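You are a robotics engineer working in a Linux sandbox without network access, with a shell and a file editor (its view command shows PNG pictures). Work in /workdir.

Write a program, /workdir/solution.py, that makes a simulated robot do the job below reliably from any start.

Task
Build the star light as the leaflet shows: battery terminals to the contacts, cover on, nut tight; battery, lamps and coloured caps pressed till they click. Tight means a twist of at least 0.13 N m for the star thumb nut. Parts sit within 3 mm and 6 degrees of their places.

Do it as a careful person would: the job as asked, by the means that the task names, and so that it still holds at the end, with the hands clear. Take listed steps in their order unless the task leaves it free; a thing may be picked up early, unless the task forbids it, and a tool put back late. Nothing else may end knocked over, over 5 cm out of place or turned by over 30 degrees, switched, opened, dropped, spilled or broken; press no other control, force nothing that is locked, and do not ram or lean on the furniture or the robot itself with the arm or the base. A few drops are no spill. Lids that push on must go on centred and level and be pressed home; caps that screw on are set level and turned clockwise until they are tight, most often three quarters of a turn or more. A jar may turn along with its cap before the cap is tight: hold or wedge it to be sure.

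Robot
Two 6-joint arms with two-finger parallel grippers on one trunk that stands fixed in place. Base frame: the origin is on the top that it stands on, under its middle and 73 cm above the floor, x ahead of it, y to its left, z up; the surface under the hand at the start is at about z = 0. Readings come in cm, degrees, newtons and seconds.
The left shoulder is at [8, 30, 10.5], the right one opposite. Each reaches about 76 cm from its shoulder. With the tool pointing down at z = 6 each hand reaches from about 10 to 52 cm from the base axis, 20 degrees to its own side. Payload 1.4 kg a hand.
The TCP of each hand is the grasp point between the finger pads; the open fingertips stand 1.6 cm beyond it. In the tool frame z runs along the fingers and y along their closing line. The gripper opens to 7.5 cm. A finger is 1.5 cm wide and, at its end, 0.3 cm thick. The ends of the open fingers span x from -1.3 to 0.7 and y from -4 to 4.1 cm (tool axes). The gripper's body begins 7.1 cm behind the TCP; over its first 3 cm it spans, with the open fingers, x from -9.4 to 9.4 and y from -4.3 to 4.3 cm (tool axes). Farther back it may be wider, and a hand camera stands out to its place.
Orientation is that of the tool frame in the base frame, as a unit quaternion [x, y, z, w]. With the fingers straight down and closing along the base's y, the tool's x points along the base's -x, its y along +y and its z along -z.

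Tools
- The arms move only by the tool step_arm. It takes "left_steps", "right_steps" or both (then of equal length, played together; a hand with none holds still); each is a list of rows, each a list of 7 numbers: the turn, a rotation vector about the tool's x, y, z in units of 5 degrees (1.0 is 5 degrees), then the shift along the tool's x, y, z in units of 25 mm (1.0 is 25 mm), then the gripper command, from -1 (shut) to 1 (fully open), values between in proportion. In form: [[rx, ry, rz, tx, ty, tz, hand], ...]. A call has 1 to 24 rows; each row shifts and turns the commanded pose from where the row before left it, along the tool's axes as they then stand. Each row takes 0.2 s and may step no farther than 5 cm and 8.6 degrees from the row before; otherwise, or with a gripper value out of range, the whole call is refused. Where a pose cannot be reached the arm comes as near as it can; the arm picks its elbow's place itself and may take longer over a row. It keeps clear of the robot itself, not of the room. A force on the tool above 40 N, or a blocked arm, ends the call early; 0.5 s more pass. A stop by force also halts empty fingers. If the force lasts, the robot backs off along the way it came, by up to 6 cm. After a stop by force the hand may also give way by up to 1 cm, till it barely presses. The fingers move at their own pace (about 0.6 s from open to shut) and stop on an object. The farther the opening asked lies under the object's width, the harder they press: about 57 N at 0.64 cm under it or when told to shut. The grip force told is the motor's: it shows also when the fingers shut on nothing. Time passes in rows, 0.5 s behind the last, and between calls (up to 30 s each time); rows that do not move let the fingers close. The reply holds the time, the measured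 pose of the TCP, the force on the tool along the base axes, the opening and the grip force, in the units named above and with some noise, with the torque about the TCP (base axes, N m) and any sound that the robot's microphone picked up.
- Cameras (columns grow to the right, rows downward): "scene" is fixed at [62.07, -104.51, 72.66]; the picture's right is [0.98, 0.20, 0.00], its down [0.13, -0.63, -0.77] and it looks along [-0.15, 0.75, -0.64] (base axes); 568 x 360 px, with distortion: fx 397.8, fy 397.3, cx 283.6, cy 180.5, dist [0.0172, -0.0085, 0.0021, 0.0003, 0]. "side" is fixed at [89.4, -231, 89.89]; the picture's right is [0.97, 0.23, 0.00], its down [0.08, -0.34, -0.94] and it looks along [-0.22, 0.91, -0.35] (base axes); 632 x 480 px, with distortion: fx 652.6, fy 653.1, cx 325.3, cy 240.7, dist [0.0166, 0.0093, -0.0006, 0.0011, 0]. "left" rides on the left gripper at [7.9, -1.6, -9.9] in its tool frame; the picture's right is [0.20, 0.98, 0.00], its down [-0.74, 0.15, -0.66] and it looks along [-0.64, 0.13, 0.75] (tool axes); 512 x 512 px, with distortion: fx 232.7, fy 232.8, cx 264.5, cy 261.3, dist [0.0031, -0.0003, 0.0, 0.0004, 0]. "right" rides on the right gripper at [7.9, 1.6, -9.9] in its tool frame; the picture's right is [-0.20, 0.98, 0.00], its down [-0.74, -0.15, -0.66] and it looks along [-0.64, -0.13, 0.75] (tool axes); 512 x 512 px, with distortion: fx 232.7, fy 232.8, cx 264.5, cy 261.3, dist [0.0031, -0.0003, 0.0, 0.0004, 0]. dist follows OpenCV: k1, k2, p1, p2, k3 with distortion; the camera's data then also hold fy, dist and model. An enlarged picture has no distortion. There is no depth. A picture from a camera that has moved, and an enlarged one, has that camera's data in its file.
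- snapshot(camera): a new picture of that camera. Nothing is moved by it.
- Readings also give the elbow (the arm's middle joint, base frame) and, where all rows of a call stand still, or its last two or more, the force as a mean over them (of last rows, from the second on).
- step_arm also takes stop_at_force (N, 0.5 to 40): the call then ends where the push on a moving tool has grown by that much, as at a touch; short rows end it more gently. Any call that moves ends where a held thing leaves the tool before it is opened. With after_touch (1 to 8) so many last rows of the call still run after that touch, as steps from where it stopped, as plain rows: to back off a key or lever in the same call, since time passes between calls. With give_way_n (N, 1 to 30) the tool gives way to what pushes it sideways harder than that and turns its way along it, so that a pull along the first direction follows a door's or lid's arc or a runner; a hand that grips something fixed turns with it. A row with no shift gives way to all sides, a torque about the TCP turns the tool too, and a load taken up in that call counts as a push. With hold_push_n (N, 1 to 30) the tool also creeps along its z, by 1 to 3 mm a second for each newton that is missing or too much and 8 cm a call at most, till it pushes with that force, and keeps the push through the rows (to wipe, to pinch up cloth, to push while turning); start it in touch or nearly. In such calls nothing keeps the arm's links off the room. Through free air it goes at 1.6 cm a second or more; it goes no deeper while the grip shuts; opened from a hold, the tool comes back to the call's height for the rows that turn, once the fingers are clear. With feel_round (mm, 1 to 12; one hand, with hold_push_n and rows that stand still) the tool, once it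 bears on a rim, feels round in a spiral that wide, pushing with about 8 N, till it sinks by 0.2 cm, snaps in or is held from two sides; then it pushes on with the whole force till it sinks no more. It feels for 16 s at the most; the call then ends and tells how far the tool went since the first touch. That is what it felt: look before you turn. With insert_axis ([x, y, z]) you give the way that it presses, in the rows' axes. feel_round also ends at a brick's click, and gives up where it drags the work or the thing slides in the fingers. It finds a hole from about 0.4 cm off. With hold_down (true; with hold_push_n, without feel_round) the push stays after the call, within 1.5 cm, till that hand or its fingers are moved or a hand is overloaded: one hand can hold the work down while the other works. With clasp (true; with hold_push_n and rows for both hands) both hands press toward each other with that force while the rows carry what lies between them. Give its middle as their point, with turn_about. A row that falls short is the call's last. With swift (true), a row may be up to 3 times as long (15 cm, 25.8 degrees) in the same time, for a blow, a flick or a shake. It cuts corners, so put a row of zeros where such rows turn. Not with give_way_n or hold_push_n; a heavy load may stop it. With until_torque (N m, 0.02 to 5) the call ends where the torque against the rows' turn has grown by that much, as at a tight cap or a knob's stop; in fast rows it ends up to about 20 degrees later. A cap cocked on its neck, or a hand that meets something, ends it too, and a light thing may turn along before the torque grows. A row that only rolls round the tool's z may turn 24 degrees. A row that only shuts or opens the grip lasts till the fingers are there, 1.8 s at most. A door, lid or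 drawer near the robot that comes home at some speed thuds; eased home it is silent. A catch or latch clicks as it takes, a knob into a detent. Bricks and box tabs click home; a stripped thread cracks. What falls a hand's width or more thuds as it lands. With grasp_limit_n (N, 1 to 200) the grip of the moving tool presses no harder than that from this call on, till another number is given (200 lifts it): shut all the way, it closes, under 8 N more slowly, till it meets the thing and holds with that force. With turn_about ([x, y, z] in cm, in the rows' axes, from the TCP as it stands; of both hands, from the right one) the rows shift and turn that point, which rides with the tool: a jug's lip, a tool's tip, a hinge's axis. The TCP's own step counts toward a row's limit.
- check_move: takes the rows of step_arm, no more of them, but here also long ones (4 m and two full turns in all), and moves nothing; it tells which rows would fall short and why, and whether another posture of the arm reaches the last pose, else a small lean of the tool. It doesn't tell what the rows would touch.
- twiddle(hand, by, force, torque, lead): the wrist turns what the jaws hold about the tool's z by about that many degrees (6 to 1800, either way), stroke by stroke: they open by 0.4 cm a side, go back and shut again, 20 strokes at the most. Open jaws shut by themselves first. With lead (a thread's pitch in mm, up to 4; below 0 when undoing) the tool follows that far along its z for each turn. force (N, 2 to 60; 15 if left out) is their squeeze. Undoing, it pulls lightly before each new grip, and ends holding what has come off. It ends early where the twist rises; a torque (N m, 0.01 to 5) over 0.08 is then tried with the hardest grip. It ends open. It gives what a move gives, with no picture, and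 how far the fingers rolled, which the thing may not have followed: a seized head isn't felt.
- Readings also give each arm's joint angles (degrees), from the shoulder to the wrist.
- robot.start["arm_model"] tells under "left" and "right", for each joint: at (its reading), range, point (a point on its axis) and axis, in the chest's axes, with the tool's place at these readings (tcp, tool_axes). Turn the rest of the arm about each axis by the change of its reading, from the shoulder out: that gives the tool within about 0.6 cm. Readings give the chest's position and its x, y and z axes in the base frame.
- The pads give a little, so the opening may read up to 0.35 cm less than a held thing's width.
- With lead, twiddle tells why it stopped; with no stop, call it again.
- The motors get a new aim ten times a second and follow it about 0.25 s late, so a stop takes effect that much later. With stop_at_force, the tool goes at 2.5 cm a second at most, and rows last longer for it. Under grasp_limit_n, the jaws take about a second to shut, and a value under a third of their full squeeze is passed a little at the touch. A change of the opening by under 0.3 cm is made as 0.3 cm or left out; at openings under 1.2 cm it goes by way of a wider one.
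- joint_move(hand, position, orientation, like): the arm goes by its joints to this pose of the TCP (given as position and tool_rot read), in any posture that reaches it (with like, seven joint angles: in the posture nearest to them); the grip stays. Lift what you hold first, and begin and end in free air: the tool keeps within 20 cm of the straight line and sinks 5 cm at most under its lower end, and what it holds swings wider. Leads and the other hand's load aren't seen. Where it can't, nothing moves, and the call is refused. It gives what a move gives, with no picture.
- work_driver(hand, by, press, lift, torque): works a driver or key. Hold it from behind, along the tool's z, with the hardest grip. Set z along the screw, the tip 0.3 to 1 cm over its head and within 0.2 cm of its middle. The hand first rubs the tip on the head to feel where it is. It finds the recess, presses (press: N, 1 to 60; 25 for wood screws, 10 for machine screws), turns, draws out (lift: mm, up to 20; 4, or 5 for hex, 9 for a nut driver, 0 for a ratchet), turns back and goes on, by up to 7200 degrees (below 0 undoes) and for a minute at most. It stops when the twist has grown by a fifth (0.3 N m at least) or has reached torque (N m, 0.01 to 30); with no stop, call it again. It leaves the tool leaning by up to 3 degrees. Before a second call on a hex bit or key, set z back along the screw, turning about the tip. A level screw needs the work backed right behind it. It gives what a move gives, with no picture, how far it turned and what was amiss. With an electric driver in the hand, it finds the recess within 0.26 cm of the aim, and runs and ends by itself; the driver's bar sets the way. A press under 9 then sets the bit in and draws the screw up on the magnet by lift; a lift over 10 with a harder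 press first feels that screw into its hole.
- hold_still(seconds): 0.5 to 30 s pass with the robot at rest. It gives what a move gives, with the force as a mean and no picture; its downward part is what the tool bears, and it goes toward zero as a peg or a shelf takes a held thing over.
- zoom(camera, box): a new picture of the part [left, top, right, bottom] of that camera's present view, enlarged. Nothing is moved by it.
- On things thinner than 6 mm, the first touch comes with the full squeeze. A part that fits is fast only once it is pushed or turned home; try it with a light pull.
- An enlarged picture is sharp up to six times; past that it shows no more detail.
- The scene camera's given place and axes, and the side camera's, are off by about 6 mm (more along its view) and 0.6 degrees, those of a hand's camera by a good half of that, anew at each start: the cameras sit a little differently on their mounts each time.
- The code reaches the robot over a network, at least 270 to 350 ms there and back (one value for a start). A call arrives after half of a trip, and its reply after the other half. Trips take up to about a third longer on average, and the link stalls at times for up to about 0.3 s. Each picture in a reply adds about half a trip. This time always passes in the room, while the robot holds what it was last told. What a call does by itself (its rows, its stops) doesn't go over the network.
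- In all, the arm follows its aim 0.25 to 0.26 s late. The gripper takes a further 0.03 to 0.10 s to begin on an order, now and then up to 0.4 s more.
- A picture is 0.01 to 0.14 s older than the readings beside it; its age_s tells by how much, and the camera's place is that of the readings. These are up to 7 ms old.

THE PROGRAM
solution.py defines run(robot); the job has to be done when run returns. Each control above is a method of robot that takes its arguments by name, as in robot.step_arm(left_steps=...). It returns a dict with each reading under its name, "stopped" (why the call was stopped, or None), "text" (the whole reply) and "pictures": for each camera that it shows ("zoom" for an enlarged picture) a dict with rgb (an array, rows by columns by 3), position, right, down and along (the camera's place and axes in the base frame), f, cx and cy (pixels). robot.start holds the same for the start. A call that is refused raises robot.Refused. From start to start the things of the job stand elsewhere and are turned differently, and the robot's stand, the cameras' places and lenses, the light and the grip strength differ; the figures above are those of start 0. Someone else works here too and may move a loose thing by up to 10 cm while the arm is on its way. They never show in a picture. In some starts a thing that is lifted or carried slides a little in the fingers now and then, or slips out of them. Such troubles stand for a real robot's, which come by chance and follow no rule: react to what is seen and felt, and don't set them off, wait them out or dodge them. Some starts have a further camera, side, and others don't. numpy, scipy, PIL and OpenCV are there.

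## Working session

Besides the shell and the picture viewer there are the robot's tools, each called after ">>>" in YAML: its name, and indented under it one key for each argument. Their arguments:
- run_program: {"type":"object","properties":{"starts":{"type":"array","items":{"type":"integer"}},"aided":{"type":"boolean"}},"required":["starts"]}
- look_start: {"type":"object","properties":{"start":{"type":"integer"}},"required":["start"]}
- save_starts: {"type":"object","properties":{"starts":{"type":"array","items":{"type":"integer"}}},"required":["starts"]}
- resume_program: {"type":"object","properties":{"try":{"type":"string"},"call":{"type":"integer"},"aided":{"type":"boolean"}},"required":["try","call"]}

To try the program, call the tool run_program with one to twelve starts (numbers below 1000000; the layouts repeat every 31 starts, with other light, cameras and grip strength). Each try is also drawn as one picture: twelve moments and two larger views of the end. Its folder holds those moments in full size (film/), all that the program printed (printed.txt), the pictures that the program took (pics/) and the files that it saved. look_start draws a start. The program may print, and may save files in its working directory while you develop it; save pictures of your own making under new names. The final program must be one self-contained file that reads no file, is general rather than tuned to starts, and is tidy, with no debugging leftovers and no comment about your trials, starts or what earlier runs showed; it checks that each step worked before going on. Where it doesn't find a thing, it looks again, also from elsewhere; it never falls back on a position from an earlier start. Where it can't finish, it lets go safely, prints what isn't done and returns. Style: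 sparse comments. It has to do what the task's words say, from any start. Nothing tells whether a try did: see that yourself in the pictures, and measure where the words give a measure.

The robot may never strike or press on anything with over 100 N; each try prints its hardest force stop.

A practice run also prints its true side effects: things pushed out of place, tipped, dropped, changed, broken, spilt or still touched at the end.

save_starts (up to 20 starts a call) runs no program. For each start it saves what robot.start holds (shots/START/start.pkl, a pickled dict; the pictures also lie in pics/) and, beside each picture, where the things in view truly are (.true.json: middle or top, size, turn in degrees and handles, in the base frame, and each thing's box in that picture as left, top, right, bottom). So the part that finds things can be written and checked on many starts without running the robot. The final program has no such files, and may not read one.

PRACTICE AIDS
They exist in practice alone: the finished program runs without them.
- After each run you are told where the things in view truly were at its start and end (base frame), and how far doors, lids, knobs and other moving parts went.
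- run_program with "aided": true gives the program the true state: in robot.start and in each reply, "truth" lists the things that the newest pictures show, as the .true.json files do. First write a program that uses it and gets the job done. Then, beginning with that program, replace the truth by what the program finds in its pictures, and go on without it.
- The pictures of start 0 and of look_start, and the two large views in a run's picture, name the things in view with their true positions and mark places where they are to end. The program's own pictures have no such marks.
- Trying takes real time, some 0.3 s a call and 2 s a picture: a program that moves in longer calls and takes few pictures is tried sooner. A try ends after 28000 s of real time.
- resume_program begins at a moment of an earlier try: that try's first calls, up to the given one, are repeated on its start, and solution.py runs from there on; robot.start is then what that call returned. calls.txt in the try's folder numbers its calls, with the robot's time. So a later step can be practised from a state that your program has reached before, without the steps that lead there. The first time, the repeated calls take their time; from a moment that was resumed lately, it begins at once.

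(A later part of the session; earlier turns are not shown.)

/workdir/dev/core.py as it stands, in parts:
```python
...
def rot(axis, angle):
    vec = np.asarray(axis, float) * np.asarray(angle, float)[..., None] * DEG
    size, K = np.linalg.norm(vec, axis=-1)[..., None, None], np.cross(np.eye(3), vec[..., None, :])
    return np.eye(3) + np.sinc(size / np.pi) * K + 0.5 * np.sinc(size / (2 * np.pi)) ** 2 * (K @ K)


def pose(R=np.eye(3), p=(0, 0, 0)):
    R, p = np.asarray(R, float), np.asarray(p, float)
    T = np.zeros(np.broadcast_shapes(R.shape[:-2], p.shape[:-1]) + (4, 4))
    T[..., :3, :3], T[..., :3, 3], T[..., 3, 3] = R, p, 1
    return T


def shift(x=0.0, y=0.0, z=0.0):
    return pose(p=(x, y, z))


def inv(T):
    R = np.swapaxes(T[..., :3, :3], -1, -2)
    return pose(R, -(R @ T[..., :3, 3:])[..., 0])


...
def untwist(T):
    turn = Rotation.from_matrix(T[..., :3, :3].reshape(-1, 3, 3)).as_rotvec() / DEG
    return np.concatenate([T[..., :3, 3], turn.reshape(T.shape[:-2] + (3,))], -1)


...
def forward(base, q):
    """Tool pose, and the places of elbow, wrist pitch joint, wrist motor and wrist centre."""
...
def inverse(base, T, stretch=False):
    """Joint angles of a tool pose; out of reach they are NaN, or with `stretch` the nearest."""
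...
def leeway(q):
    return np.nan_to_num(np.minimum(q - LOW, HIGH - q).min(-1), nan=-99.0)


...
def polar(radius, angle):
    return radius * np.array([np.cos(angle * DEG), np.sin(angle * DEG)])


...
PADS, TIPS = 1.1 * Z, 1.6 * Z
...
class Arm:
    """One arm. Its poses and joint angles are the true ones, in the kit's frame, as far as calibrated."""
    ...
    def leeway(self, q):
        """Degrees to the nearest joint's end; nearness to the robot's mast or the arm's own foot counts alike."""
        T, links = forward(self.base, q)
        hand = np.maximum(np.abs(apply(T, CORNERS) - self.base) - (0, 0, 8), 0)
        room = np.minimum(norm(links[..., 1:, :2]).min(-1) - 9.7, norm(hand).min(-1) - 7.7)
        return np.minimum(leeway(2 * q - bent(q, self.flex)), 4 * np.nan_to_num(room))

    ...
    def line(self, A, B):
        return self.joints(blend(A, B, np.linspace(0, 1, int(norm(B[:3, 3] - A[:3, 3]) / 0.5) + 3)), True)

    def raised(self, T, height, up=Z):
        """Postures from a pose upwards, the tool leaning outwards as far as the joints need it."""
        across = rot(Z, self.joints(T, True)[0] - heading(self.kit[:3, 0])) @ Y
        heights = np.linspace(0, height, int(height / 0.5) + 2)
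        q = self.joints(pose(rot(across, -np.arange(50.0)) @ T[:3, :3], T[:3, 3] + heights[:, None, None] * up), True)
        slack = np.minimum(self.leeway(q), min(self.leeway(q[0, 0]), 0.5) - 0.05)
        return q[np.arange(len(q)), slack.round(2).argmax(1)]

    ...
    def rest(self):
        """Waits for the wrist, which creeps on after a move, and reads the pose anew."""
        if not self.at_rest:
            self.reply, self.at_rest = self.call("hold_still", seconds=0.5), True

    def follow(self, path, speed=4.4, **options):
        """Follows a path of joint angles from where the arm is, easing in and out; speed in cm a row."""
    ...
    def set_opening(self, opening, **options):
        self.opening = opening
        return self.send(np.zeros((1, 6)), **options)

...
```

```bash
cd /workdir; grep -h -B2 -A2 "  deep" runs/036_start*/log.txt | grep -v lower | cut -c1-150 | head -70; cat > solution.py <<'E'
import sys; sys.path.insert(0,'/workdir/dev')
from exp import *
import pickle,re
def run(robot):
    arm=Arm(robot,'right');base=arm.base
    arm.follow(arm.raised(arm.T,10));arm.follow(np.linspace(arm.q,(50,10,90,80,90,0),30));arm.set_opening(0);arm.rest()
    T0=arm.told;out=[]
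    def rows(P):
        P=np.vstack([T0[None],P]);s=untwist(inv(P[:-1])@P[1:])
        return [[*map(float,np.r_[x[3:]/5,x[:3]/2.5]),-1.] for x in s]
    for a in (30,0,-20,-45,-70,-90):
      for z in (.4,1.5,3,4,5):
        # tips approach the mast radially, tool leaning away from it, camera side towards it
        d=np.r_[polar(1,a),0];line=[]
        for lean in (15,30):
          for roll in (0,180,90):
            R=rot(Z,a)@rot(Y,180+lean)@rot(Z,roll)
            P=np.array([pose(R,r*d+z*Z-R@TIPS) for r in np.arange(9,2.9,-1.)]);q=inverse(base,P)
            if leeway(q).min()<1: line.append(np.nan);continue
            via=inverse(base,shift(*(4*d+6*Z))@P[0],True)
            t=robot.check_move(right_steps=rows(np.vstack([forward(base,np.linspace(arm.q,via,5)[1:])[0],P])))['text'];m=re.findall(r'row (\d+): ([^;]*); short by ([\d.]+)',t)
            line.append(14-int(m[0][0])+float(m[0][2]) if m else 0)
        print(a,z,np.array(line))
E
```

```text
[54 121s]   at grip [ 0.06 -0.02  0.05] [ 0.15 -0.04  0.31] [-0.4 -0.3  1.1]
[55 123s]   deep [ 0.13 -0.08 -0.8 ] [ 0.1  4.5 10.5]
[57 126s]   deep [ 0.2  -0.01 -0.83] [2.2 5.5 8.1]
[58 127s]   closed 1.48 1.59 30.4 [ 0.19  0.02 -0.89]
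[59 129s] TROUBLE no place to set the lamp down
--
[55 133s]   at grip [-0.16 -0.38  0.27] [-1.24 -0.67  0.94] [ 1.7 -8.9 18.1]
[56 135s]   deep [-0.05 -0.21  0.51] [-0.1 -1.8  6.5]
[57 136s]   closed 1.38 1.57 32.3 [0.06 0.04 0.34]
[58 138s] set down lamp 11.7 [-16.    -2.     1.68] [-1.  0.  0.] [ 0.7  -0.   -0.71] [-0.94  0.34 -0.  ]
--
[72 170s]   at grip [ 0.06 -0.15 -0.38] [ 0.5   0.98 -0.42] [4.4 6.7 2. ]
[73 172s]   deep [ 0.04 -0.14 -0.5 ] [5.  6.  7.2]
[75 175s]   deep [ 0.07  0.09 -0.49] [-4.8 -4.3  0.1]
[76 176s]   closed 2.91 2.97 29.0 [ 0.04  0.18 -0.45]
[77 178s] set down lamp 2.1 [19.   -5.    1.68] [-1.  0.  0.] [-0.01  0.01 -1.  ] [-0.98 -0.17  0.  ]
--
[119 271s]   at grip [-0.05 -0.01  0.07] [ 0.05  0.11 -0.27] [2.8 0.6 1.4]
[120 273s]   deep [ 0.07 -0.01 -0.8 ] [ 1.7  0.9 10.4]
[122 276s]   deep [ 0.12  0.13 -0.76] [-5.7 -0.1  5. ]
[123 278s]   closed 1.43 1.57 33.4 [ 0.08  0.23 -0.75]
[124 279s] set down lamp 60.3 [  0.  -22.    1.1] [-0.86  0.01 -0.51] [ 0.   -0.01 -1.  ] [-0.86 -0.   -0.51]
--
[72 153s]   at grip [-0.01 -0.06 -0.44] [ 0.76 -0.01 -0.25] [3.6 5.5 0.1]
[73 155s]   deep [ 0.01 -0.05 -0.77] [4.3 5.7 6.2]
[74 156s]   closed 1.46 1.57 28.7 [-0.1   0.28 -0.77]
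[75 158s] set down lamp 60.2 [-19.    -5.     1.79] [-0.95 -0.17 -0.26] [-0.  0. -1.] [-0.95 -0.17 -0.26]
--
[89 186s]   at grip [-0.04 -0.05 -0.02] [0.1  0.15 0.18] [1.4 3.2 0.4]
[90 188s]   deep [ 0.02 -0.04 -0.76] [2.4 4.2 6.6]
[92 191s]   deep [ 0.11 -0.14 -0.83] [-0.6 -0.7  5. ]
[93 193s]   closed 1.46 1.63 28.7 [ 0.22 -0.2  -0.82]
[94 194s] set down lamp 60.6 [  0.   -22.     1.01] [-0.91 -0.11 -0.4 ] [ 0.05  0.01 -1.  ] [-0.9  -0.16 -0.4 ]
--
[55 134s]   at grip [-0.14 -0.02  0.11] [-0.55  0.23  0.23] [0.5 0.  1.4]
[56 136s]   deep [-0.26  0.04 -0.69] [-5.7 -6.3  7.1]
[58 139s]   deep [-0.25 -0.   -0.73] [-5.4 -5.3  4.7]
[59 141s]   closed 1.44 1.58 29.0 [-0.2   0.05 -0.75]
[60 142s] TROUBLE no place to set the lamp down
--
[50 125s]   at grip [-0.03  0.04  0.04] [-0.11 -0.2  -0.22] [-0.5 -0.4  1.4]
[51 127s]   deep [-0.02  0.05 -0.13] [ 0.7  0.  -2.5]
[53 131s]   deep [-0.07  0.1  -0.15] [-0.2  0.3 -1.5]
[54 132s]   closed 2.91 2.97 31.0 [-0.11  0.12 -0.1 ]
[55 134s] set down lamp 5.4 [-22.   -10.     1.68] [-1.  0.  0.] [-0.   -0.3  -0.95] [-0.94  0.34  0.  ]
--
[68 160s]   at grip [-0.02 -0.04 -0.06] [-0.28  0.01  0.09] [-0.1  1.2  2.3]
[69 162s]   deep [-0.12 -0.01 -0.27] [1.  0.4 5.5]
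[71 166s]   deep [-0.23  0.02 -0.23] [2.1 1.  3.6]
[72 167s]   closed 1.41 1.57 28.8 [-0.23  0.03 -0.24]
[73 169s] set down lamp 3.4 [19.   -5.    1.68] [-1.  0.  0.] [-0.25  0.44 -0.86] [-1. -0.  0.]
--
[89 202s]   at grip [-0.02 -0.03  0.01] [ 0.07 -0.58  0.19] [1.2 0.9 1.2]
[90 204s]   deep [ 0.05 -0.01 -0.49] [1.3 3.9 9.6]
[92 207s]   deep [ 0.15 -0.01 -0.52] [-0.4 -4.4  4.1]
[93 209s]   closed 2.91 2.97 28.5 [ 0.31 -0.01 -0.53]
[94 211s] TROUBLE no place to set the lamp down
--
[62 144s]   at grip [ 0.06  0.05 -0.02] [-0.04  0.01  0.43] [-1.  -0.4  1.8]
[63 146s]   deep [-0.09  0.09 -0.43] [-5.7 -6.1  5. ]
[65 149s]   deep [-0.14  0.09 -0.47] [-2.5 -2.8  6.1]
[66 150s]   closed 1.4 1.6 30.3 [-0.15  0.24 -0.47]
[67 152s] set down lamp 7.2 [19.   -5.    1.68] [-1.  0.  0.] [ 0.39 -0.47 -0.79] [-0.94  0.34  0.  ]
--
[54 121s]   at grip [-0.04  0.01  0.04] [-0.2  -0.17  0.01] [ 0.9 -1.3  1.6]
[55 123s]   deep [-0.04 -0.06 -0.32] [ 2.9 -0.9  7.2]
[57 127s]   deep [-0.03 -0.14 -0.42] [ 1.8 -2.9  3.1]
[58 128s]   closed 0.0 1.57 33.7 [-0.17  0.04 -0.48]
[58 128s] TROUBLE the lamp was not gripped
--
```

>>> run_program:
  starts: [20]

```text
start 20: the program ran to its end; ended at 40 s after 101 calls; force stops 0; side effects: none; picture: runs/037_start20/film.png
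truly, at the start (base frame, cm): star battery cover middle [21.1, -2.7, 2.1], turned -69.0 degrees; block battery middle [21.3, 9.9, 1.5], turned -57.0 degrees; star thumb nut middle [19.9, -12.8, 1.6], turned -132.0 degrees; push-in lamp middle [14.4, -10.2, 1.7], turned -61.0 degrees; red lamp cap middle [64.4, -28.8, 2.8], turned 166.0 degrees; push-in lamp middle [26.6, 10.4, 1.7], turned -55.0 degrees; green lamp cap middle [75.0, -45.9, 1.9], turned 48.0 degrees; push-in lamp middle [29.9, -4.4, 1.7], turned 28.0 degrees; yellow lamp cap middle [72.9, -32.6, 2.8], turned -81.0 degrees; push-in lamp middle [6.4, 0.1, 0.8], turned 156.0 degrees; blue lamp cap middle [56.5, -43.3, 2.8], turned -61.0 degrees; push-in lamp middle [17.6, -7.4, 1.7], turned -22.0 degrees; pink lamp cap middle [48.5, -42.3, 2.8], turned 161.0 degrees; kraft party bag middle [43.3, 20.9, 5.9]; star light case middle [43.6, -17.2, 3.3], turned -45.0 degrees; star light kit board middle [43.3, -17.5, 1.1], turned -45.0 degrees
truly, at the end (base frame, cm): star battery cover middle [21.1, -2.7, 2.1], turned -69.0 degrees; block battery middle [21.3, 9.9, 1.5], turned -57.0 degrees; star thumb nut middle [19.9, -12.8, 1.6], turned -132.0 degrees; push-in lamp middle [14.4, -10.2, 1.7], turned -61.0 degrees; red lamp cap middle [64.4, -28.8, 2.8], turned 166.0 degrees; push-in lamp middle [26.6, 10.4, 1.7], turned -55.0 degrees; green lamp cap middle [75.0, -45.9, 1.9], turned 48.0 degrees; push-in lamp middle [29.9, -4.4, 1.7], turned 28.0 degrees; yellow lamp cap middle [72.9, -32.6, 2.8], turned -81.0 degrees; push-in lamp middle [6.4, 0.1, 0.8], turned 156.0 degrees; blue lamp cap middle [56.5, -43.3, 2.8], turned -61.0 degrees; push-in lamp middle [17.6, -7.4, 1.7], turned -22.0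 degrees; pink lamp cap middle [48.5, -42.3, 2.8], turned 161.0 degrees; kraft party bag middle [43.3, 20.9, 5.9]; star light case middle [43.6, -17.2, 3.3], turned -45.0 degrees; star light kit board middle [43.3, -17.5, 1.1], turned -45.0 degrees
30 0.4 [ 7.   nan  nan 14.6  nan  nan]
30 1.5 [ 6.7  nan  nan 15.5  nan  nan]
30 3 [11.9  nan  nan  nan  nan  nan]
30 4 [14.4  nan  nan  nan  nan  nan]
30 5 [12.6  nan  nan  nan  nan  nan]
0 0.4 [6.4 9.8 nan 4.4 6.5 nan]
0 1.5 [6.  9.1 nan 5.  6.3 nan]
0 3 [5.8 8.4 nan 5.7 6.  nan]
0 4 [5.8 8.  nan 5.7 5.8 nan]
0 5 [5.4 7.7 nan 5.1 5.2 nan]
-20 0.4 [ 5.9 10.4  nan  4.5  6.6  nan]
-20 1.5 [5.5 9.5 nan 5.1 6.3 nan]
-20 3 [5.9 8.5 nan 5.8 6.  nan]
-20 4 [5.9 8.1 nan 5.8 5.8 nan]
-20 5 [5.4 7.7 nan 5.1 5.1 nan]
-45 0.4 [ nan 10.3  nan  nan  6.9  nan]
-45 1.5 [nan 9.4 nan nan 6.4 nan]
-45 3 [nan 8.5 nan nan 6.  nan]
-45 4 [nan 8.3 nan nan 5.9 nan]
-45 5 [nan 8.2 nan nan 5.2 nan]
-70 0.4 [ nan 10.5  5.7  nan 13.   4.5]
-70 1.5 [ nan  9.4  5.6  nan 12.2  4.9]
-70 3 [ nan  8.9  5.5  nan 11.1  5.5]
-70 4 [ nan  8.7  5.5  nan 10.4  5.5]
-70 5 [ nan  8.6  5.4  nan 14.6  5.3]
-90 0.4 [ nan 11.4  5.5  nan  6.7  4.7]
-90 1.5 [ nan 11.2  5.6  nan  6.6  5. ]
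-90 3 [ nan 10.9  6.   nan  6.6  5.5]
-90 4 [ nan 10.6  6.2  nan  6.6  5.5]
-90 5 [ nan 10.2  6.4  nan  6.6  5.4]
```

```bash
cd /workdir; wc -l src/*.py; cat src/j_handle.py
```

```text
   145 src/a_geometry.py
   142 src/b_models.py
   297 src/c_vision.py
    87 src/d_space.py
   234 src/e_arm.py
   243 src/f_parts.py
   132 src/g_bench.py
    61 src/h_plan.py
   103 src/i_find.py
   236 src/j_handle.py
   256 src/k_fit.py
   118 src/l_job.py
  2054 total
# ---------------------------------------------------------- handling parts

SHORT, EMPTY = shift(z=0.3), 0.7


class Handler(Finder):
    """Takes parts up, turns them over and sets them down."""

    def final_grips(self, kind):
        """The grips in which a part can be fitted."""
        down = kind.grips[:, 2, 2]
        return (kind.grip_costs < 1.9) & (down < (-0.999 if kind in (BATTERY, COVER, NUT) else -0.5))

    def free_places(self, kind):
        return [place for place in kind.places if not any(part.place is place for part in self.parts)]

    def goal(self, place):
        """A pose just short of a place: the fingers have to be free that far."""
        return SHORT @ self.star.T @ place

    def grips_at(self, kind, P, space, wanted=True, dislike=None):
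        return Choice(self.arm, space, kind.tools(P, kind.grips), kind.widths, wanted, dislike)

    def cost_to_fit(self, kind, space):
        return np.min([self.grips_at(kind, self.goal(place), space, self.final_grips(kind)).cost
                       for place in self.free_places(kind)], 0)

    def stages(self, part, space):
        """Free places to set a part down on, the roomiest first."""
        spots = np.array(STAGES, float)
        level = lookup(self.ground, spots)
        room = [sum(space.room(np.r_[spot, z][None], radius) > -0.2 for radius in (2.6, 3.6, 5, 7))
                for spot, z in zip(spots, level)]
        way = norm(spots - part.last_seen[:2])
        order = np.argsort(way / 20 + np.arange(len(spots)) / 10 + (level < 0.5) - room)
        return [spots[k] for k in order if room[k] >= 2]

    def onward(self, kind, P, space, direct):
        """What it costs to fit a part that has been laid down at the pose P."""
        return min((self.grips_at(kind, P, space, np.isfinite(direct)).cost + kind.grip_costs + direct).min(), 15)

    def plan(self, part, space, chosen=None):
        """The best grip on a part; one that was chosen before is not given up lightly."""
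        arm, kind, P = self.arm, part.kind, part.body.T

        def dislike(q):
            change = effort(q, arm.q) / 100 if chosen is None else np.minimum(effort(q, arm.joints(chosen, True)) / 5, 4)
            return change + sum(4 * (effort(q, bad) < 22) for bad in part.bad_grips)

        here, direct = self.grips_at(kind, P, space, True, dislike), self.cost_to_fit(kind, space)
        bare, detour, regrip = Space(self.ground, []), np.full(len(direct), np.inf), np.inf
        for price, release, laid in kind.layings(STAGES[-1], self.ground, 90):
            price += 6 + 3 * part.times_laid
            if price > (here.cost + kind.grip_costs + np.minimum(direct, detour)).min():
                break
            price += self.onward(kind, laid, bare, direct)
            there = self.grips_at(kind, SHORT @ release, bare, np.isfinite(here.cost))
            detour, regrip = np.minimum(detour, price + np.minimum(there.cost, 10) / 2), min(regrip, price)
        k, grip = here.best(kind.grip_costs + np.minimum(direct, detour))
        if grip.cost > regrip + 10 and not here.cost.min() < 6:
            odd = odd_grip(arm, space, kind, P, self.azimuth(P[:3, 3]), dislike)
            if odd.cost + regrip < grip.cost:
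                return odd._replace(cost=odd.cost + regrip)
        return grip._replace(direct=direct[k] <= detour[k])

    def above(self, T, height):
        return self.arm.tool(self.arm.raised(T, height, way_up(T))[-1])

    def lower(self, T, point, heights=(2.2, 1.1, 0.5), within=0.07):
        """Comes down on a pose in steps, each of which corrects what the soft joints left."""
        arm, up = self.arm, way_up(T)
        for height in heights:
            if arm.aim(self.above(T, height), point, stop_at_force=15):
                return False
            log('  lower', height, arm.miss(T, point), untwist(inv(T) @ arm.T)[3:], arm.reading('ft_force'))  #DBG
        for _ in range(3):
            if norm(np.cross(arm.miss(T, point), up)) < within:
                break
            arm.aim(self.above(T, heights[-1]), point, stop_at_force=15)
            log('  lower+', arm.miss(T, point), untwist(inv(T) @ arm.T)[3:])  #DBG
        return True

    def lift(self, height):
        T = self.arm.T
        return self.arm.follow(self.arm.raised(T, height, way_up(T)), 2)

    def pick(self, part, grip):
        """Looks at a part again from just above it and takes it up; tells whether it can be fitted in that grip."""
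        arm, kind, change = self.arm, part.kind, np.full(6, np.inf)
        try:
            for _ in range(5):
                arm.opening = min(grip.opening + 1.5, FULL_OPEN)
                if norm(change[:3]) > 1.5 or norm(change[3:]) > 15:
                    self.travel(self.above(grip.T, max(6.8 - grip.T[2, 3] - 1.6 * grip.T[2, 2], 4)))
                if norm(change[:3]) < 2 and norm(change[3:]) < 45:
                    break
                before, grip = grip, self.reconsider(part, grip)
                change = untwist(inv(before.T) @ grip.T)
                log('plan', kind.name, round(grip.cost, 1), 'open', round(grip.opening, 2), 'width', round(grip.width, 2), grip.direct, 'tool z', grip.T[:3, 2], 'y', grip.T[:3, 1], change)  #DBG
            else:
                raise Trouble(f"no settled grip on the {kind.name}")
            self.grasp(part, grip, shift(z=self.sag), kind.squeeze, deep=kind is LAMP and not grip.direct)
        except Trouble:
            part.bad_grips.append(arm.joints(grip.T, True))
            raise
        part.body, part.bad_grips = None, []
        self.lift(4)
        return grip.direct

    def reconsider(self, part, grip):
        """The grip to take after a new look at the part and its neighbours."""
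        last = part.body.p
        self.examine(self.arm.snapshot(), last)
        if not part.body or not self.confirm(part):
            raise Trouble(f"the {part.kind.name} has moved")
        if np.isfinite((new := self.plan(part, self.space(part), grip.T)).cost):
            return new
        if norm(part.body.p - last) > 0.5:
            raise Trouble(f"no grip on the {part.kind.name}")
        return grip._replace(T=shift(*(part.body.p - last)) @ grip.T)

    def grasp(self, part, grip, error, squeeze, deep=False):
        """Comes down round a part from just above it and closes the fingers; `error` is what the last look showed.

        For a deep grip the fingertips feel for the ground, close in, and feel for it again.
        """
        arm, kind, T, P = self.arm, part.kind, error @ grip.T, error @ part.body.T
        arm.opening = grip.opening
        for _ in range(3 if self.lower(T, PADS) else 0):
            if arm.aim(T, PADS, stop_at_force=12) or arm.miss(T, PADS)[2] < 0.12:
                break
        log('  at grip', arm.miss(T, PADS), untwist(inv(T) @ arm.T)[3:], arm.reading('ft_force'))  #DBG
        if arm.miss(T, PADS)[2] > 0.4:
            raise Trouble(f"the fingers did not get down to the {kind.name}")
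        if deep:
            arm.push(3)
            log('  deep', arm.miss(T, PADS), arm.reading('ft_force'))  #DBG
            if grip.opening > grip.width + 0.8:
                arm.set_opening(grip.width + 0.4)
                arm.push(3)
                log('  deep', arm.miss(T, PADS), arm.reading('ft_force'))  #DBG
        arm.set_opening(0, grasp_limit_n=squeeze)
        part.in_hand = kind.settled(inv(arm.T) @ P, arm.width)
        part.in_hand[1, 3] = (inv(T) @ P)[1, 3]
        log('  closed', arm.width, round(grip.width, 2), arm.reading('grasp_force'), arm.miss(T, PADS))  #DBG
        if arm.width < EMPTY and part.place is None:
            self.empty_spots.append(part.body.p)
            part.body = None
        if not 1.0 < arm.width < grip.width + 0.5:
            raise Trouble(f"the {kind.name} was not gripped")
        self.held, part.tries = part, 0

    def draw_nearer(self, part):
        """Lays the side of a finger on the far end of a part that lies too far off, and pulls it towards the arm."""
        arm, azimuth = self.arm, self.azimuth(part.body.p)
        outwards, arm.opening = rot(Z, azimuth) @ X, 0
        R = wrist_turns(azimuth, (67, 70, 73, 76), (0, -10, 10), (90, -90))
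        part.times_drawn += 1

        def touches():
            axis, points = part.body.T[:3, 2] * (1, 1, 0), part.body.points @ part.body.T[:3, :3].T
            away = unit(axis * (axis @ outwards)) if abs(axis @ outwards) > 0.6 else outwards
            top = points[points[:, 2] > points[:, 2].max() - 0.1]
            end = part.body.p + (top @ away).max() * away + (top[:, 2].max() + 0.8) * Z
            return np.vstack([pose(R, end + beyond * outwards - R @ TIPS) for beyond in (1.8, 1.2, 0.6, 0)]), away

        q = arm.joints(touches()[0])
        if not (free := self.clear(q, self.space(part), 0.6) & (arm.leeway(q) > 2)).any():
            return
        self.travel(shift(z=3) @ touches()[0][free.argmax()])
        if self.confirm(part):
            T, away = touches()
            T = shift(z=self.sag) @ T[free.argmax()]
            for height in (1.5, 0):
                arm.aim(shift(z=height) @ T, TIPS, stop_at_force=15)
                log('  over', arm.miss(T, TIPS), arm.reading('ft_force'), arm.q, free.argmax())  #DBG
            arm.push(3)
            log('  touch', arm.miss(T, TIPS), arm.reading('ft_force'), arm.q)  #DBG
            arm.push(3, 10, -4.8 * away)
            log('  drawn', arm.miss(T, TIPS), arm.reading('ft_force'), arm.q)  #DBG
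            arm.go(shift(z=4) @ arm.T)
            part.body = None

    def check_grip(self):
        if self.arm.width < EMPTY:
            raise Trouble(f"the {self.held.kind.name} slipped out")

    def look_in_hand(self):
        self.check_grip()
        part = self.held
        view = self.close_up(part.kind, apply(self.arm.T, part.in_hand[:3, 3]))
        tool = view.hand[0].T
        fit = between_fingers(part.kind, tool @ part.in_hand, view, self.scenery())
        dump(view, 'hand', [part.kind.shape.at(fit.T)], self.scenery(), start=tool @ part.in_hand, kind=part.kind.name)  #DBG
        if fit.support > 0.22:
            part.in_hand = inv(tool) @ fit.T

    def holding_at(self, P, space, dislike=None):
        """The best way to hold the held part at the pose P."""
        T = self.held.kind.tools(P, inv(self.held.in_hand)[None])
        return Choice(self.arm, space, T, np.array([self.arm.width]), True, dislike).best()[1]

    def set_down(self):
        """Lays the held part where the next grip on it is a good one."""
        self.check_grip()
        arm, part, space = self.arm, self.held, self.space()
        kind, direct, least, best = part.kind, self.cost_to_fit(part.kind, space), np.inf, None
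        for rank, spot in enumerate(self.stages(part, space)[:6]):
            anyhow = [kind.lying(rot(Z, yaw) @ rot(X, 180) @ part.in_hand[:3, :3], spot, self.ground)
                      for yaw in range(0, 360, 40)]
            for price, release, P in itertools.chain(kind.layings(spot, self.ground, 20), ((45, P, P) for P in anyhow)):
                if price >= least:
                    break
                grip = self.holding_at(SHORT @ release, space)
                cost = price + rank / 2 + grip.cost
                if cost < least and (cost := cost + self.onward(kind, P, space, direct)) < least:
                    least, best = cost, (grip, P)
            if least < 7 + 3 * rank:
                break
        if not best:
            raise Trouble(f"no place to set the {kind.name} down")
        grip, P = best
        log('set down', kind.name, round(least, 1), P[:3, 3], P[2, :3], grip.T[:3, 2], (grip.T @ part.in_hand)[2, :3])  #DBG
        T = inv(SHORT) @ grip.T
        self.travel(self.above(T, 2.5))
        self.lower(T, part.in_hand[:3, 3], (1.0,), 0.5)
        arm.aim(T, part.in_hand[:3, 3], stop_at_force=8)
        self.check_grip()
        part.put(P)
        part.times_laid += 1
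        self.let_go(grip.opening)

    def let_go(self, opening):
        self.arm.set_opening(min(opening, FULL_OPEN))
        self.held = None
        self.lift(4.5)
```

```bash
cd /workdir; cat src/e_arm.py
```

```text
# --------------------------------------------------------------------- arm

FULL_OPEN, GIVE = 7.5, 0.027
PADS, TIPS = 1.1 * Z, 1.6 * Z
CORNERS = np.vstack([grid((-9.5, -4.4, 0.7), (-4.4, 0, 4.4), (-7,)).T, (8.5, 1.6, -10.5)])
FINGER = np.vstack([skin(piece, spacing) for piece, spacing in zip(finger_points(1, 0), (1.2, 2.5))])


class Trouble(Exception):
    """A step did not go as planned."""


class Arm:
    """One arm. Its poses and joint angles are the true ones, in the kit's frame, as far as calibrated."""

    def __init__(self, robot, side):
        self.robot, self.side, self.reply = robot, side, robot.start
        self.base = np.array([6, 30 if side == "left" else -30, 10.5])
        self.told_mount = inv(self.told) @ camera_pose(robot.start["pictures"][side])
        self.kit, self.mount, self.flex = np.eye(4), self.told_mount, np.zeros((2, 6))
        self.opening, self.heard, self.gain, self.at_rest = self.width, "", np.ones(3), False

    def reading(self, name):
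        return np.array(self.reply[f"{self.side}_{name}"], float)

    @property
    def told(self):
        return pose(Rotation.from_quat(self.reading("tool_rot")).as_matrix(), self.reading("position"))

    @property
    def width(self):
        return float(self.reading("grip_width"))

    @property
    def q(self):
        return bent(inverse(self.base, self.told, stretch=True), self.flex)

    @property
    def T(self):
        return self.tool(self.q)

    def motor_joints(self, q):
        guess = 2 * q - bent(q, self.flex)
        return guess + q - bent(guess, self.flex)

    def tool(self, q):
        return inv(self.kit) @ forward(self.base, q)[0]

    def links(self, q):
        return apply(inv(self.kit), forward(self.base, q)[1])

    def joints(self, T, stretch=False):
        return inverse(self.base, self.kit @ T, stretch)

    def leeway(self, q):
        """Degrees to the nearest joint's end; nearness to the robot's mast or the arm's own foot counts alike."""
        T, links = forward(self.base, q)
        hand = np.maximum(np.abs(apply(T, CORNERS) - self.base) - (0, 0, 8), 0)
        room = np.minimum(norm(links[..., 1:, :2]).min(-1) - 9.7, norm(hand).min(-1) - 7.7)
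        return np.minimum(leeway(2 * q - bent(q, self.flex)), 4 * np.nan_to_num(room))

    def admits(self, q, gap):
        """The robot keeps the fingers, by the motors' readings, out of a box round its foot and one round its mast's."""
        fingers = on_fingers(forward(self.base, self.motor_joints(q))[0], FINGER, gap)
        beyond = np.abs(fingers - self.base * (1, 1, 0)) - (3.6, 10, 6.1), np.abs(fingers) - (4.7, 4.7, 3.6)
        return norm(np.maximum(beyond, 0)).min((0, -1)) > 1.15

    def line(self, A, B):
        return self.joints(blend(A, B, np.linspace(0, 1, int(norm(B[:3, 3] - A[:3, 3]) / 0.5) + 3)), True)

    def raised(self, T, height, up=Z):
        """Postures from a pose upwards, the tool leaning outwards as far as the joints need it."""
        across = rot(Z, self.joints(T, True)[0] - heading(self.kit[:3, 0])) @ Y
        heights = np.linspace(0, height, int(height / 0.5) + 2)
        q = self.joints(pose(rot(across, -np.arange(50.0)) @ T[:3, :3], T[:3, 3] + heights[:, None, None] * up), True)
        slack = np.minimum(self.leeway(q), min(self.leeway(q[0, 0]), 0.5) - 0.05)
        return q[np.arange(len(q)), slack.round(2).argmax(1)]

    def call(self, control, **arguments):
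        try:
            reply = getattr(self.robot, control)(**arguments)
        except self.robot.Refused as refusal:
            raise Trouble(f"{control} was refused: {refusal}") from refusal
        self.heard += str(reply.get("heard", ""))
        return reply

    def send(self, steps, **options):
        """Plays steps (shift and turn in the tool's axes); returns why they were stopped, if they were."""
        grip = float(np.clip(2 * self.opening / FULL_OPEN - 1, -1, 1))
        rows = [[*map(float, np.r_[step[3:] / 5, step[:3] / 2.5]), grip] for step in np.asarray(steps, float)]
        for first in range(0, len(rows), 24):
            self.reply = self.call("step_arm", **{f"{self.side}_steps": rows[first:first + 24]}, **options)
            self.at_rest = False
            if stopped := self.reply.get("stopped"):
                return stopped
        return None

    def rest(self):
        """Waits for the wrist, which creeps on after a move, and reads the pose anew."""
        if not self.at_rest:
            self.reply, self.at_rest = self.call("hold_still", seconds=0.5), True

    def follow(self, path, speed=4.4, **options):
        """Follows a path of joint angles from where the arm is, easing in and out; speed in cm a row."""
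        path = self.motor_joints(np.vstack([self.q, path]))
        poses = forward(self.base, path)[0]
        steps = untwist(inv(poses[:-1]) @ poses[1:])
        time = np.r_[0, np.cumsum(np.maximum(norm(steps[:, :3]) / speed, norm(steps[:, 3:]) / 7.8) + 1e-6)]
        n = int(np.ceil(time[-1] + min(time[-1], 1.7)))
        pace = np.minimum(np.minimum(np.arange(1, n + 1), np.arange(n, 0, -1)) / 2.5, 1)
        marks = np.r_[0, np.cumsum(pace)] / pace.sum() * time[-1]
        poses = forward(self.base, np.array([np.interp(marks, time, a) for a in path.T]).T)[0]
        return self.send(untwist(inv(poses[:-1]) @ poses[1:]), **options)

    def go(self, T, speed=2.0, **options):
        return self.follow(self.line(self.T, T)[1:], speed, **options)

    def aim(self, T, point, **options):
        """Takes a point of the tool to where it is at the pose T; a turn within the wrist's play is left out."""
        now = self.T
        if norm(untwist(inv(now) @ T)[3:]) < 1.3:
            T = pose(now[:3, :3], apply(T, point) - now[:3, :3] @ point)
        return self.go(T, **options)

    def dip(self, T, point, depth, **options):
        """Takes a point of the tool down through its place at the pose T and `depth` beyond.

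        The wrist, whose joints have the most play, stays at rest, and the way down is made by the shoulder alone.
        """
        goal, joint = apply(T, point), np.eye(6)

        def swung(height):
            q = self.q + np.outer(np.linspace(-3, 3, 121), joint[1])
            return q[np.abs(apply(self.tool(q), point)[:, 2] - height).argmin()]

        self.rest()
        for _ in range(6):
            miss = (apply(self.tool(swung(goal[2])), point) - goal) * (1, 1, 0)
            log('  dip', miss, self.miss(T, point)[2].round(2))  #DBG
            if norm(miss) < 0.045:
                break
            per_degree = apply(self.tool(self.q + joint[:3]), point) - apply(self.T, point)
            if stopped := self.follow(self.q - np.linalg.solve(per_degree.T, miss) @ joint[:3], 0.12, **options):
                return stopped
        return self.follow(swung(goal[2] - depth), 0.3, **options)

    def miss(self, T, point):
        return apply(self.T, point) - apply(T, point)

    def set_opening(self, opening, **options):
        self.opening = opening
        return self.send(np.zeros((1, 6)), **options)

    def push(self, force, rows=6, slide=(0, 0, 0), **options):
        """Presses straight down, however the tool is tilted."""
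        step, down = np.r_[slide @ self.T[:3, :3] / rows, 0, 0, 0], [float(c) for c in -self.T[2, :3]]
        return self.send([step] * rows, hold_push_n=force, insert_axis=down, **options)

    def height_over(self, T, point):
        """How far a point of the tool stands above its place at the pose T, allowing for the arm's give."""
        return self.miss(T, point)[2] + GIVE * max(self.reading("ft_force")[2], 0)

    def view(self, picture):
        """Pictures are placed by the tool's reading, so that seeing and moving share their errors."""
        view = View(picture, self.gain)
        view.T, view.hand = self.T @ self.mount, [Body(hand_solids(self.width), self.T)]
        return view

    def snapshot(self):
        self.rest()
        return self.view(self.call("snapshot", camera=self.side)["pictures"][self.side])

    def zoom(self, point, span):
        """An enlarged picture of about `span` cm round a point."""
        self.rest()
        whole = self.robot.start["pictures"][self.side]
        local = apply(inv(self.T @ self.mount), point)
        size, depth = np.array(whole["rgb"].shape[1::-1]), max(local[2], 1.0)
        half = np.clip(whole["f"] * span / depth / 2, size.min() / 12, size.min() / 2)
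        middle = np.clip(local[:2] / depth * whole["f"] + (whole["cx"], whole["cy"]), half, size - half)
        corners = [int(c) for c in np.r_[middle - half, middle - half] + np.array([0, 0, 2, 2]) * int(half)]
        return self.view(self.call("zoom", camera=self.side, box=corners)["pictures"]["zoom"])


class Calibration:
    """Finds the joints' offsets and sag, the camera's mount and the kit's pose from pictures of kit and fingers."""

    SAG = np.array([0, 0.01, 0.011, 0.036, 0.04, 0])
    SPREAD = np.r_[1.5, 1, 1.5, 2.5, 2.5, 2, SAG / 2 + 1e-4, [0.5] * 3, [0.4] * 3, 3, 3, 0.5, 0.6, 0.6, 3]
    NOISE = np.array([0.06] * 3 + [0.13] * 3)

    def __init__(self, arm, kit):
        self.arm, self.sights, self.tips, self.mat, self.x = arm, [], [], [], np.zeros(24)
        self.first = arm.kit = pose(rot(Z, heading(kit[:3, 0])), (*kit[:2, 3], 0))

    def add(self, view, others=()):
        """Learns from a picture if it shows enough of the kit, and corrects that picture's pose."""
        if len(self.sights) < 3:
            sigma, reaches = [1, 1, 1, 3, 3, 3], (60, 40, 24, 12, 6, 4, 3)
        else:
            sigma, reaches = [0.25] * 3 + [0.5] * 3, (12, 6, 4, 3)
        fit = Fit(KIT, [view], list(others), sigma, view.T, reaches)
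        if fit.support < 0.45 or fit.count < 120:
            return False
        cover = np.linalg.inv(fit.information + 1e-3 * np.eye(6)) + np.diag(self.NOISE ** 2)
        told = inverse(self.arm.base, self.arm.told, stretch=True)
        self.sights.append((told, inv(fit.T) @ view.T, np.linalg.cholesky(np.linalg.inv(cover))))
        view.move(inv(fit.T))
        self.add_fingers(view)
        self.x = least_squares(self.errors, self.x, loss="soft_l1", f_scale=2).x
        self.arm.flex, self.arm.mount, self.arm.kit = self.unpack(self.x)
        if len(self.sights) <= 6:
            self.mat.extend(mat_colours(view) / self.arm.gain)
            self.arm.gain = MAT / np.median(self.mat, axis=0) if len(self.mat) > 50 else self.arm.gain
        return True

    def add_fingers(self, view):
        fingers, bare = Body(fingertip_solids(self.arm.width), view.hand[0].T), copy.copy(view)
        bare.hand = []
        fit = Fit(fingers, [bare], [KIT], [0.4] * 3 + [1e-3] * 3, view.T, (12, 6, 4, 3), step=2)
        log('fingers', round(fit.support, 2), fit.count, apply(inv(view.T) @ fit.T, TIPS))  #DBG
        if fit.support > 0.4:
            self.tips.append(unit(apply(inv(view.T) @ fit.T, TIPS)))

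    def unpack(self, x):
        x = x * self.SPREAD
        return (x[:6], self.SAG + x[6:12]), self.arm.told_mount @ twist(x[12:18]), self.first @ twist(x[18:])

    def errors(self, x):
        flex, mount, kit = self.unpack(x)
        told, seen, weights = (np.array(column) for column in zip(*self.sights))
        errors = untwist(inv(forward(self.arm.base, bent(told, flex))[0] @ mount) @ kit @ seen)
        tips = (unit(apply(inv(mount), TIPS)) - np.median(self.tips, axis=0)) / (0.002, 0.005, 1) if self.tips else []
        return np.r_[np.einsum("ni,nij->nj", errors, weights).ravel(), tips, x]
```

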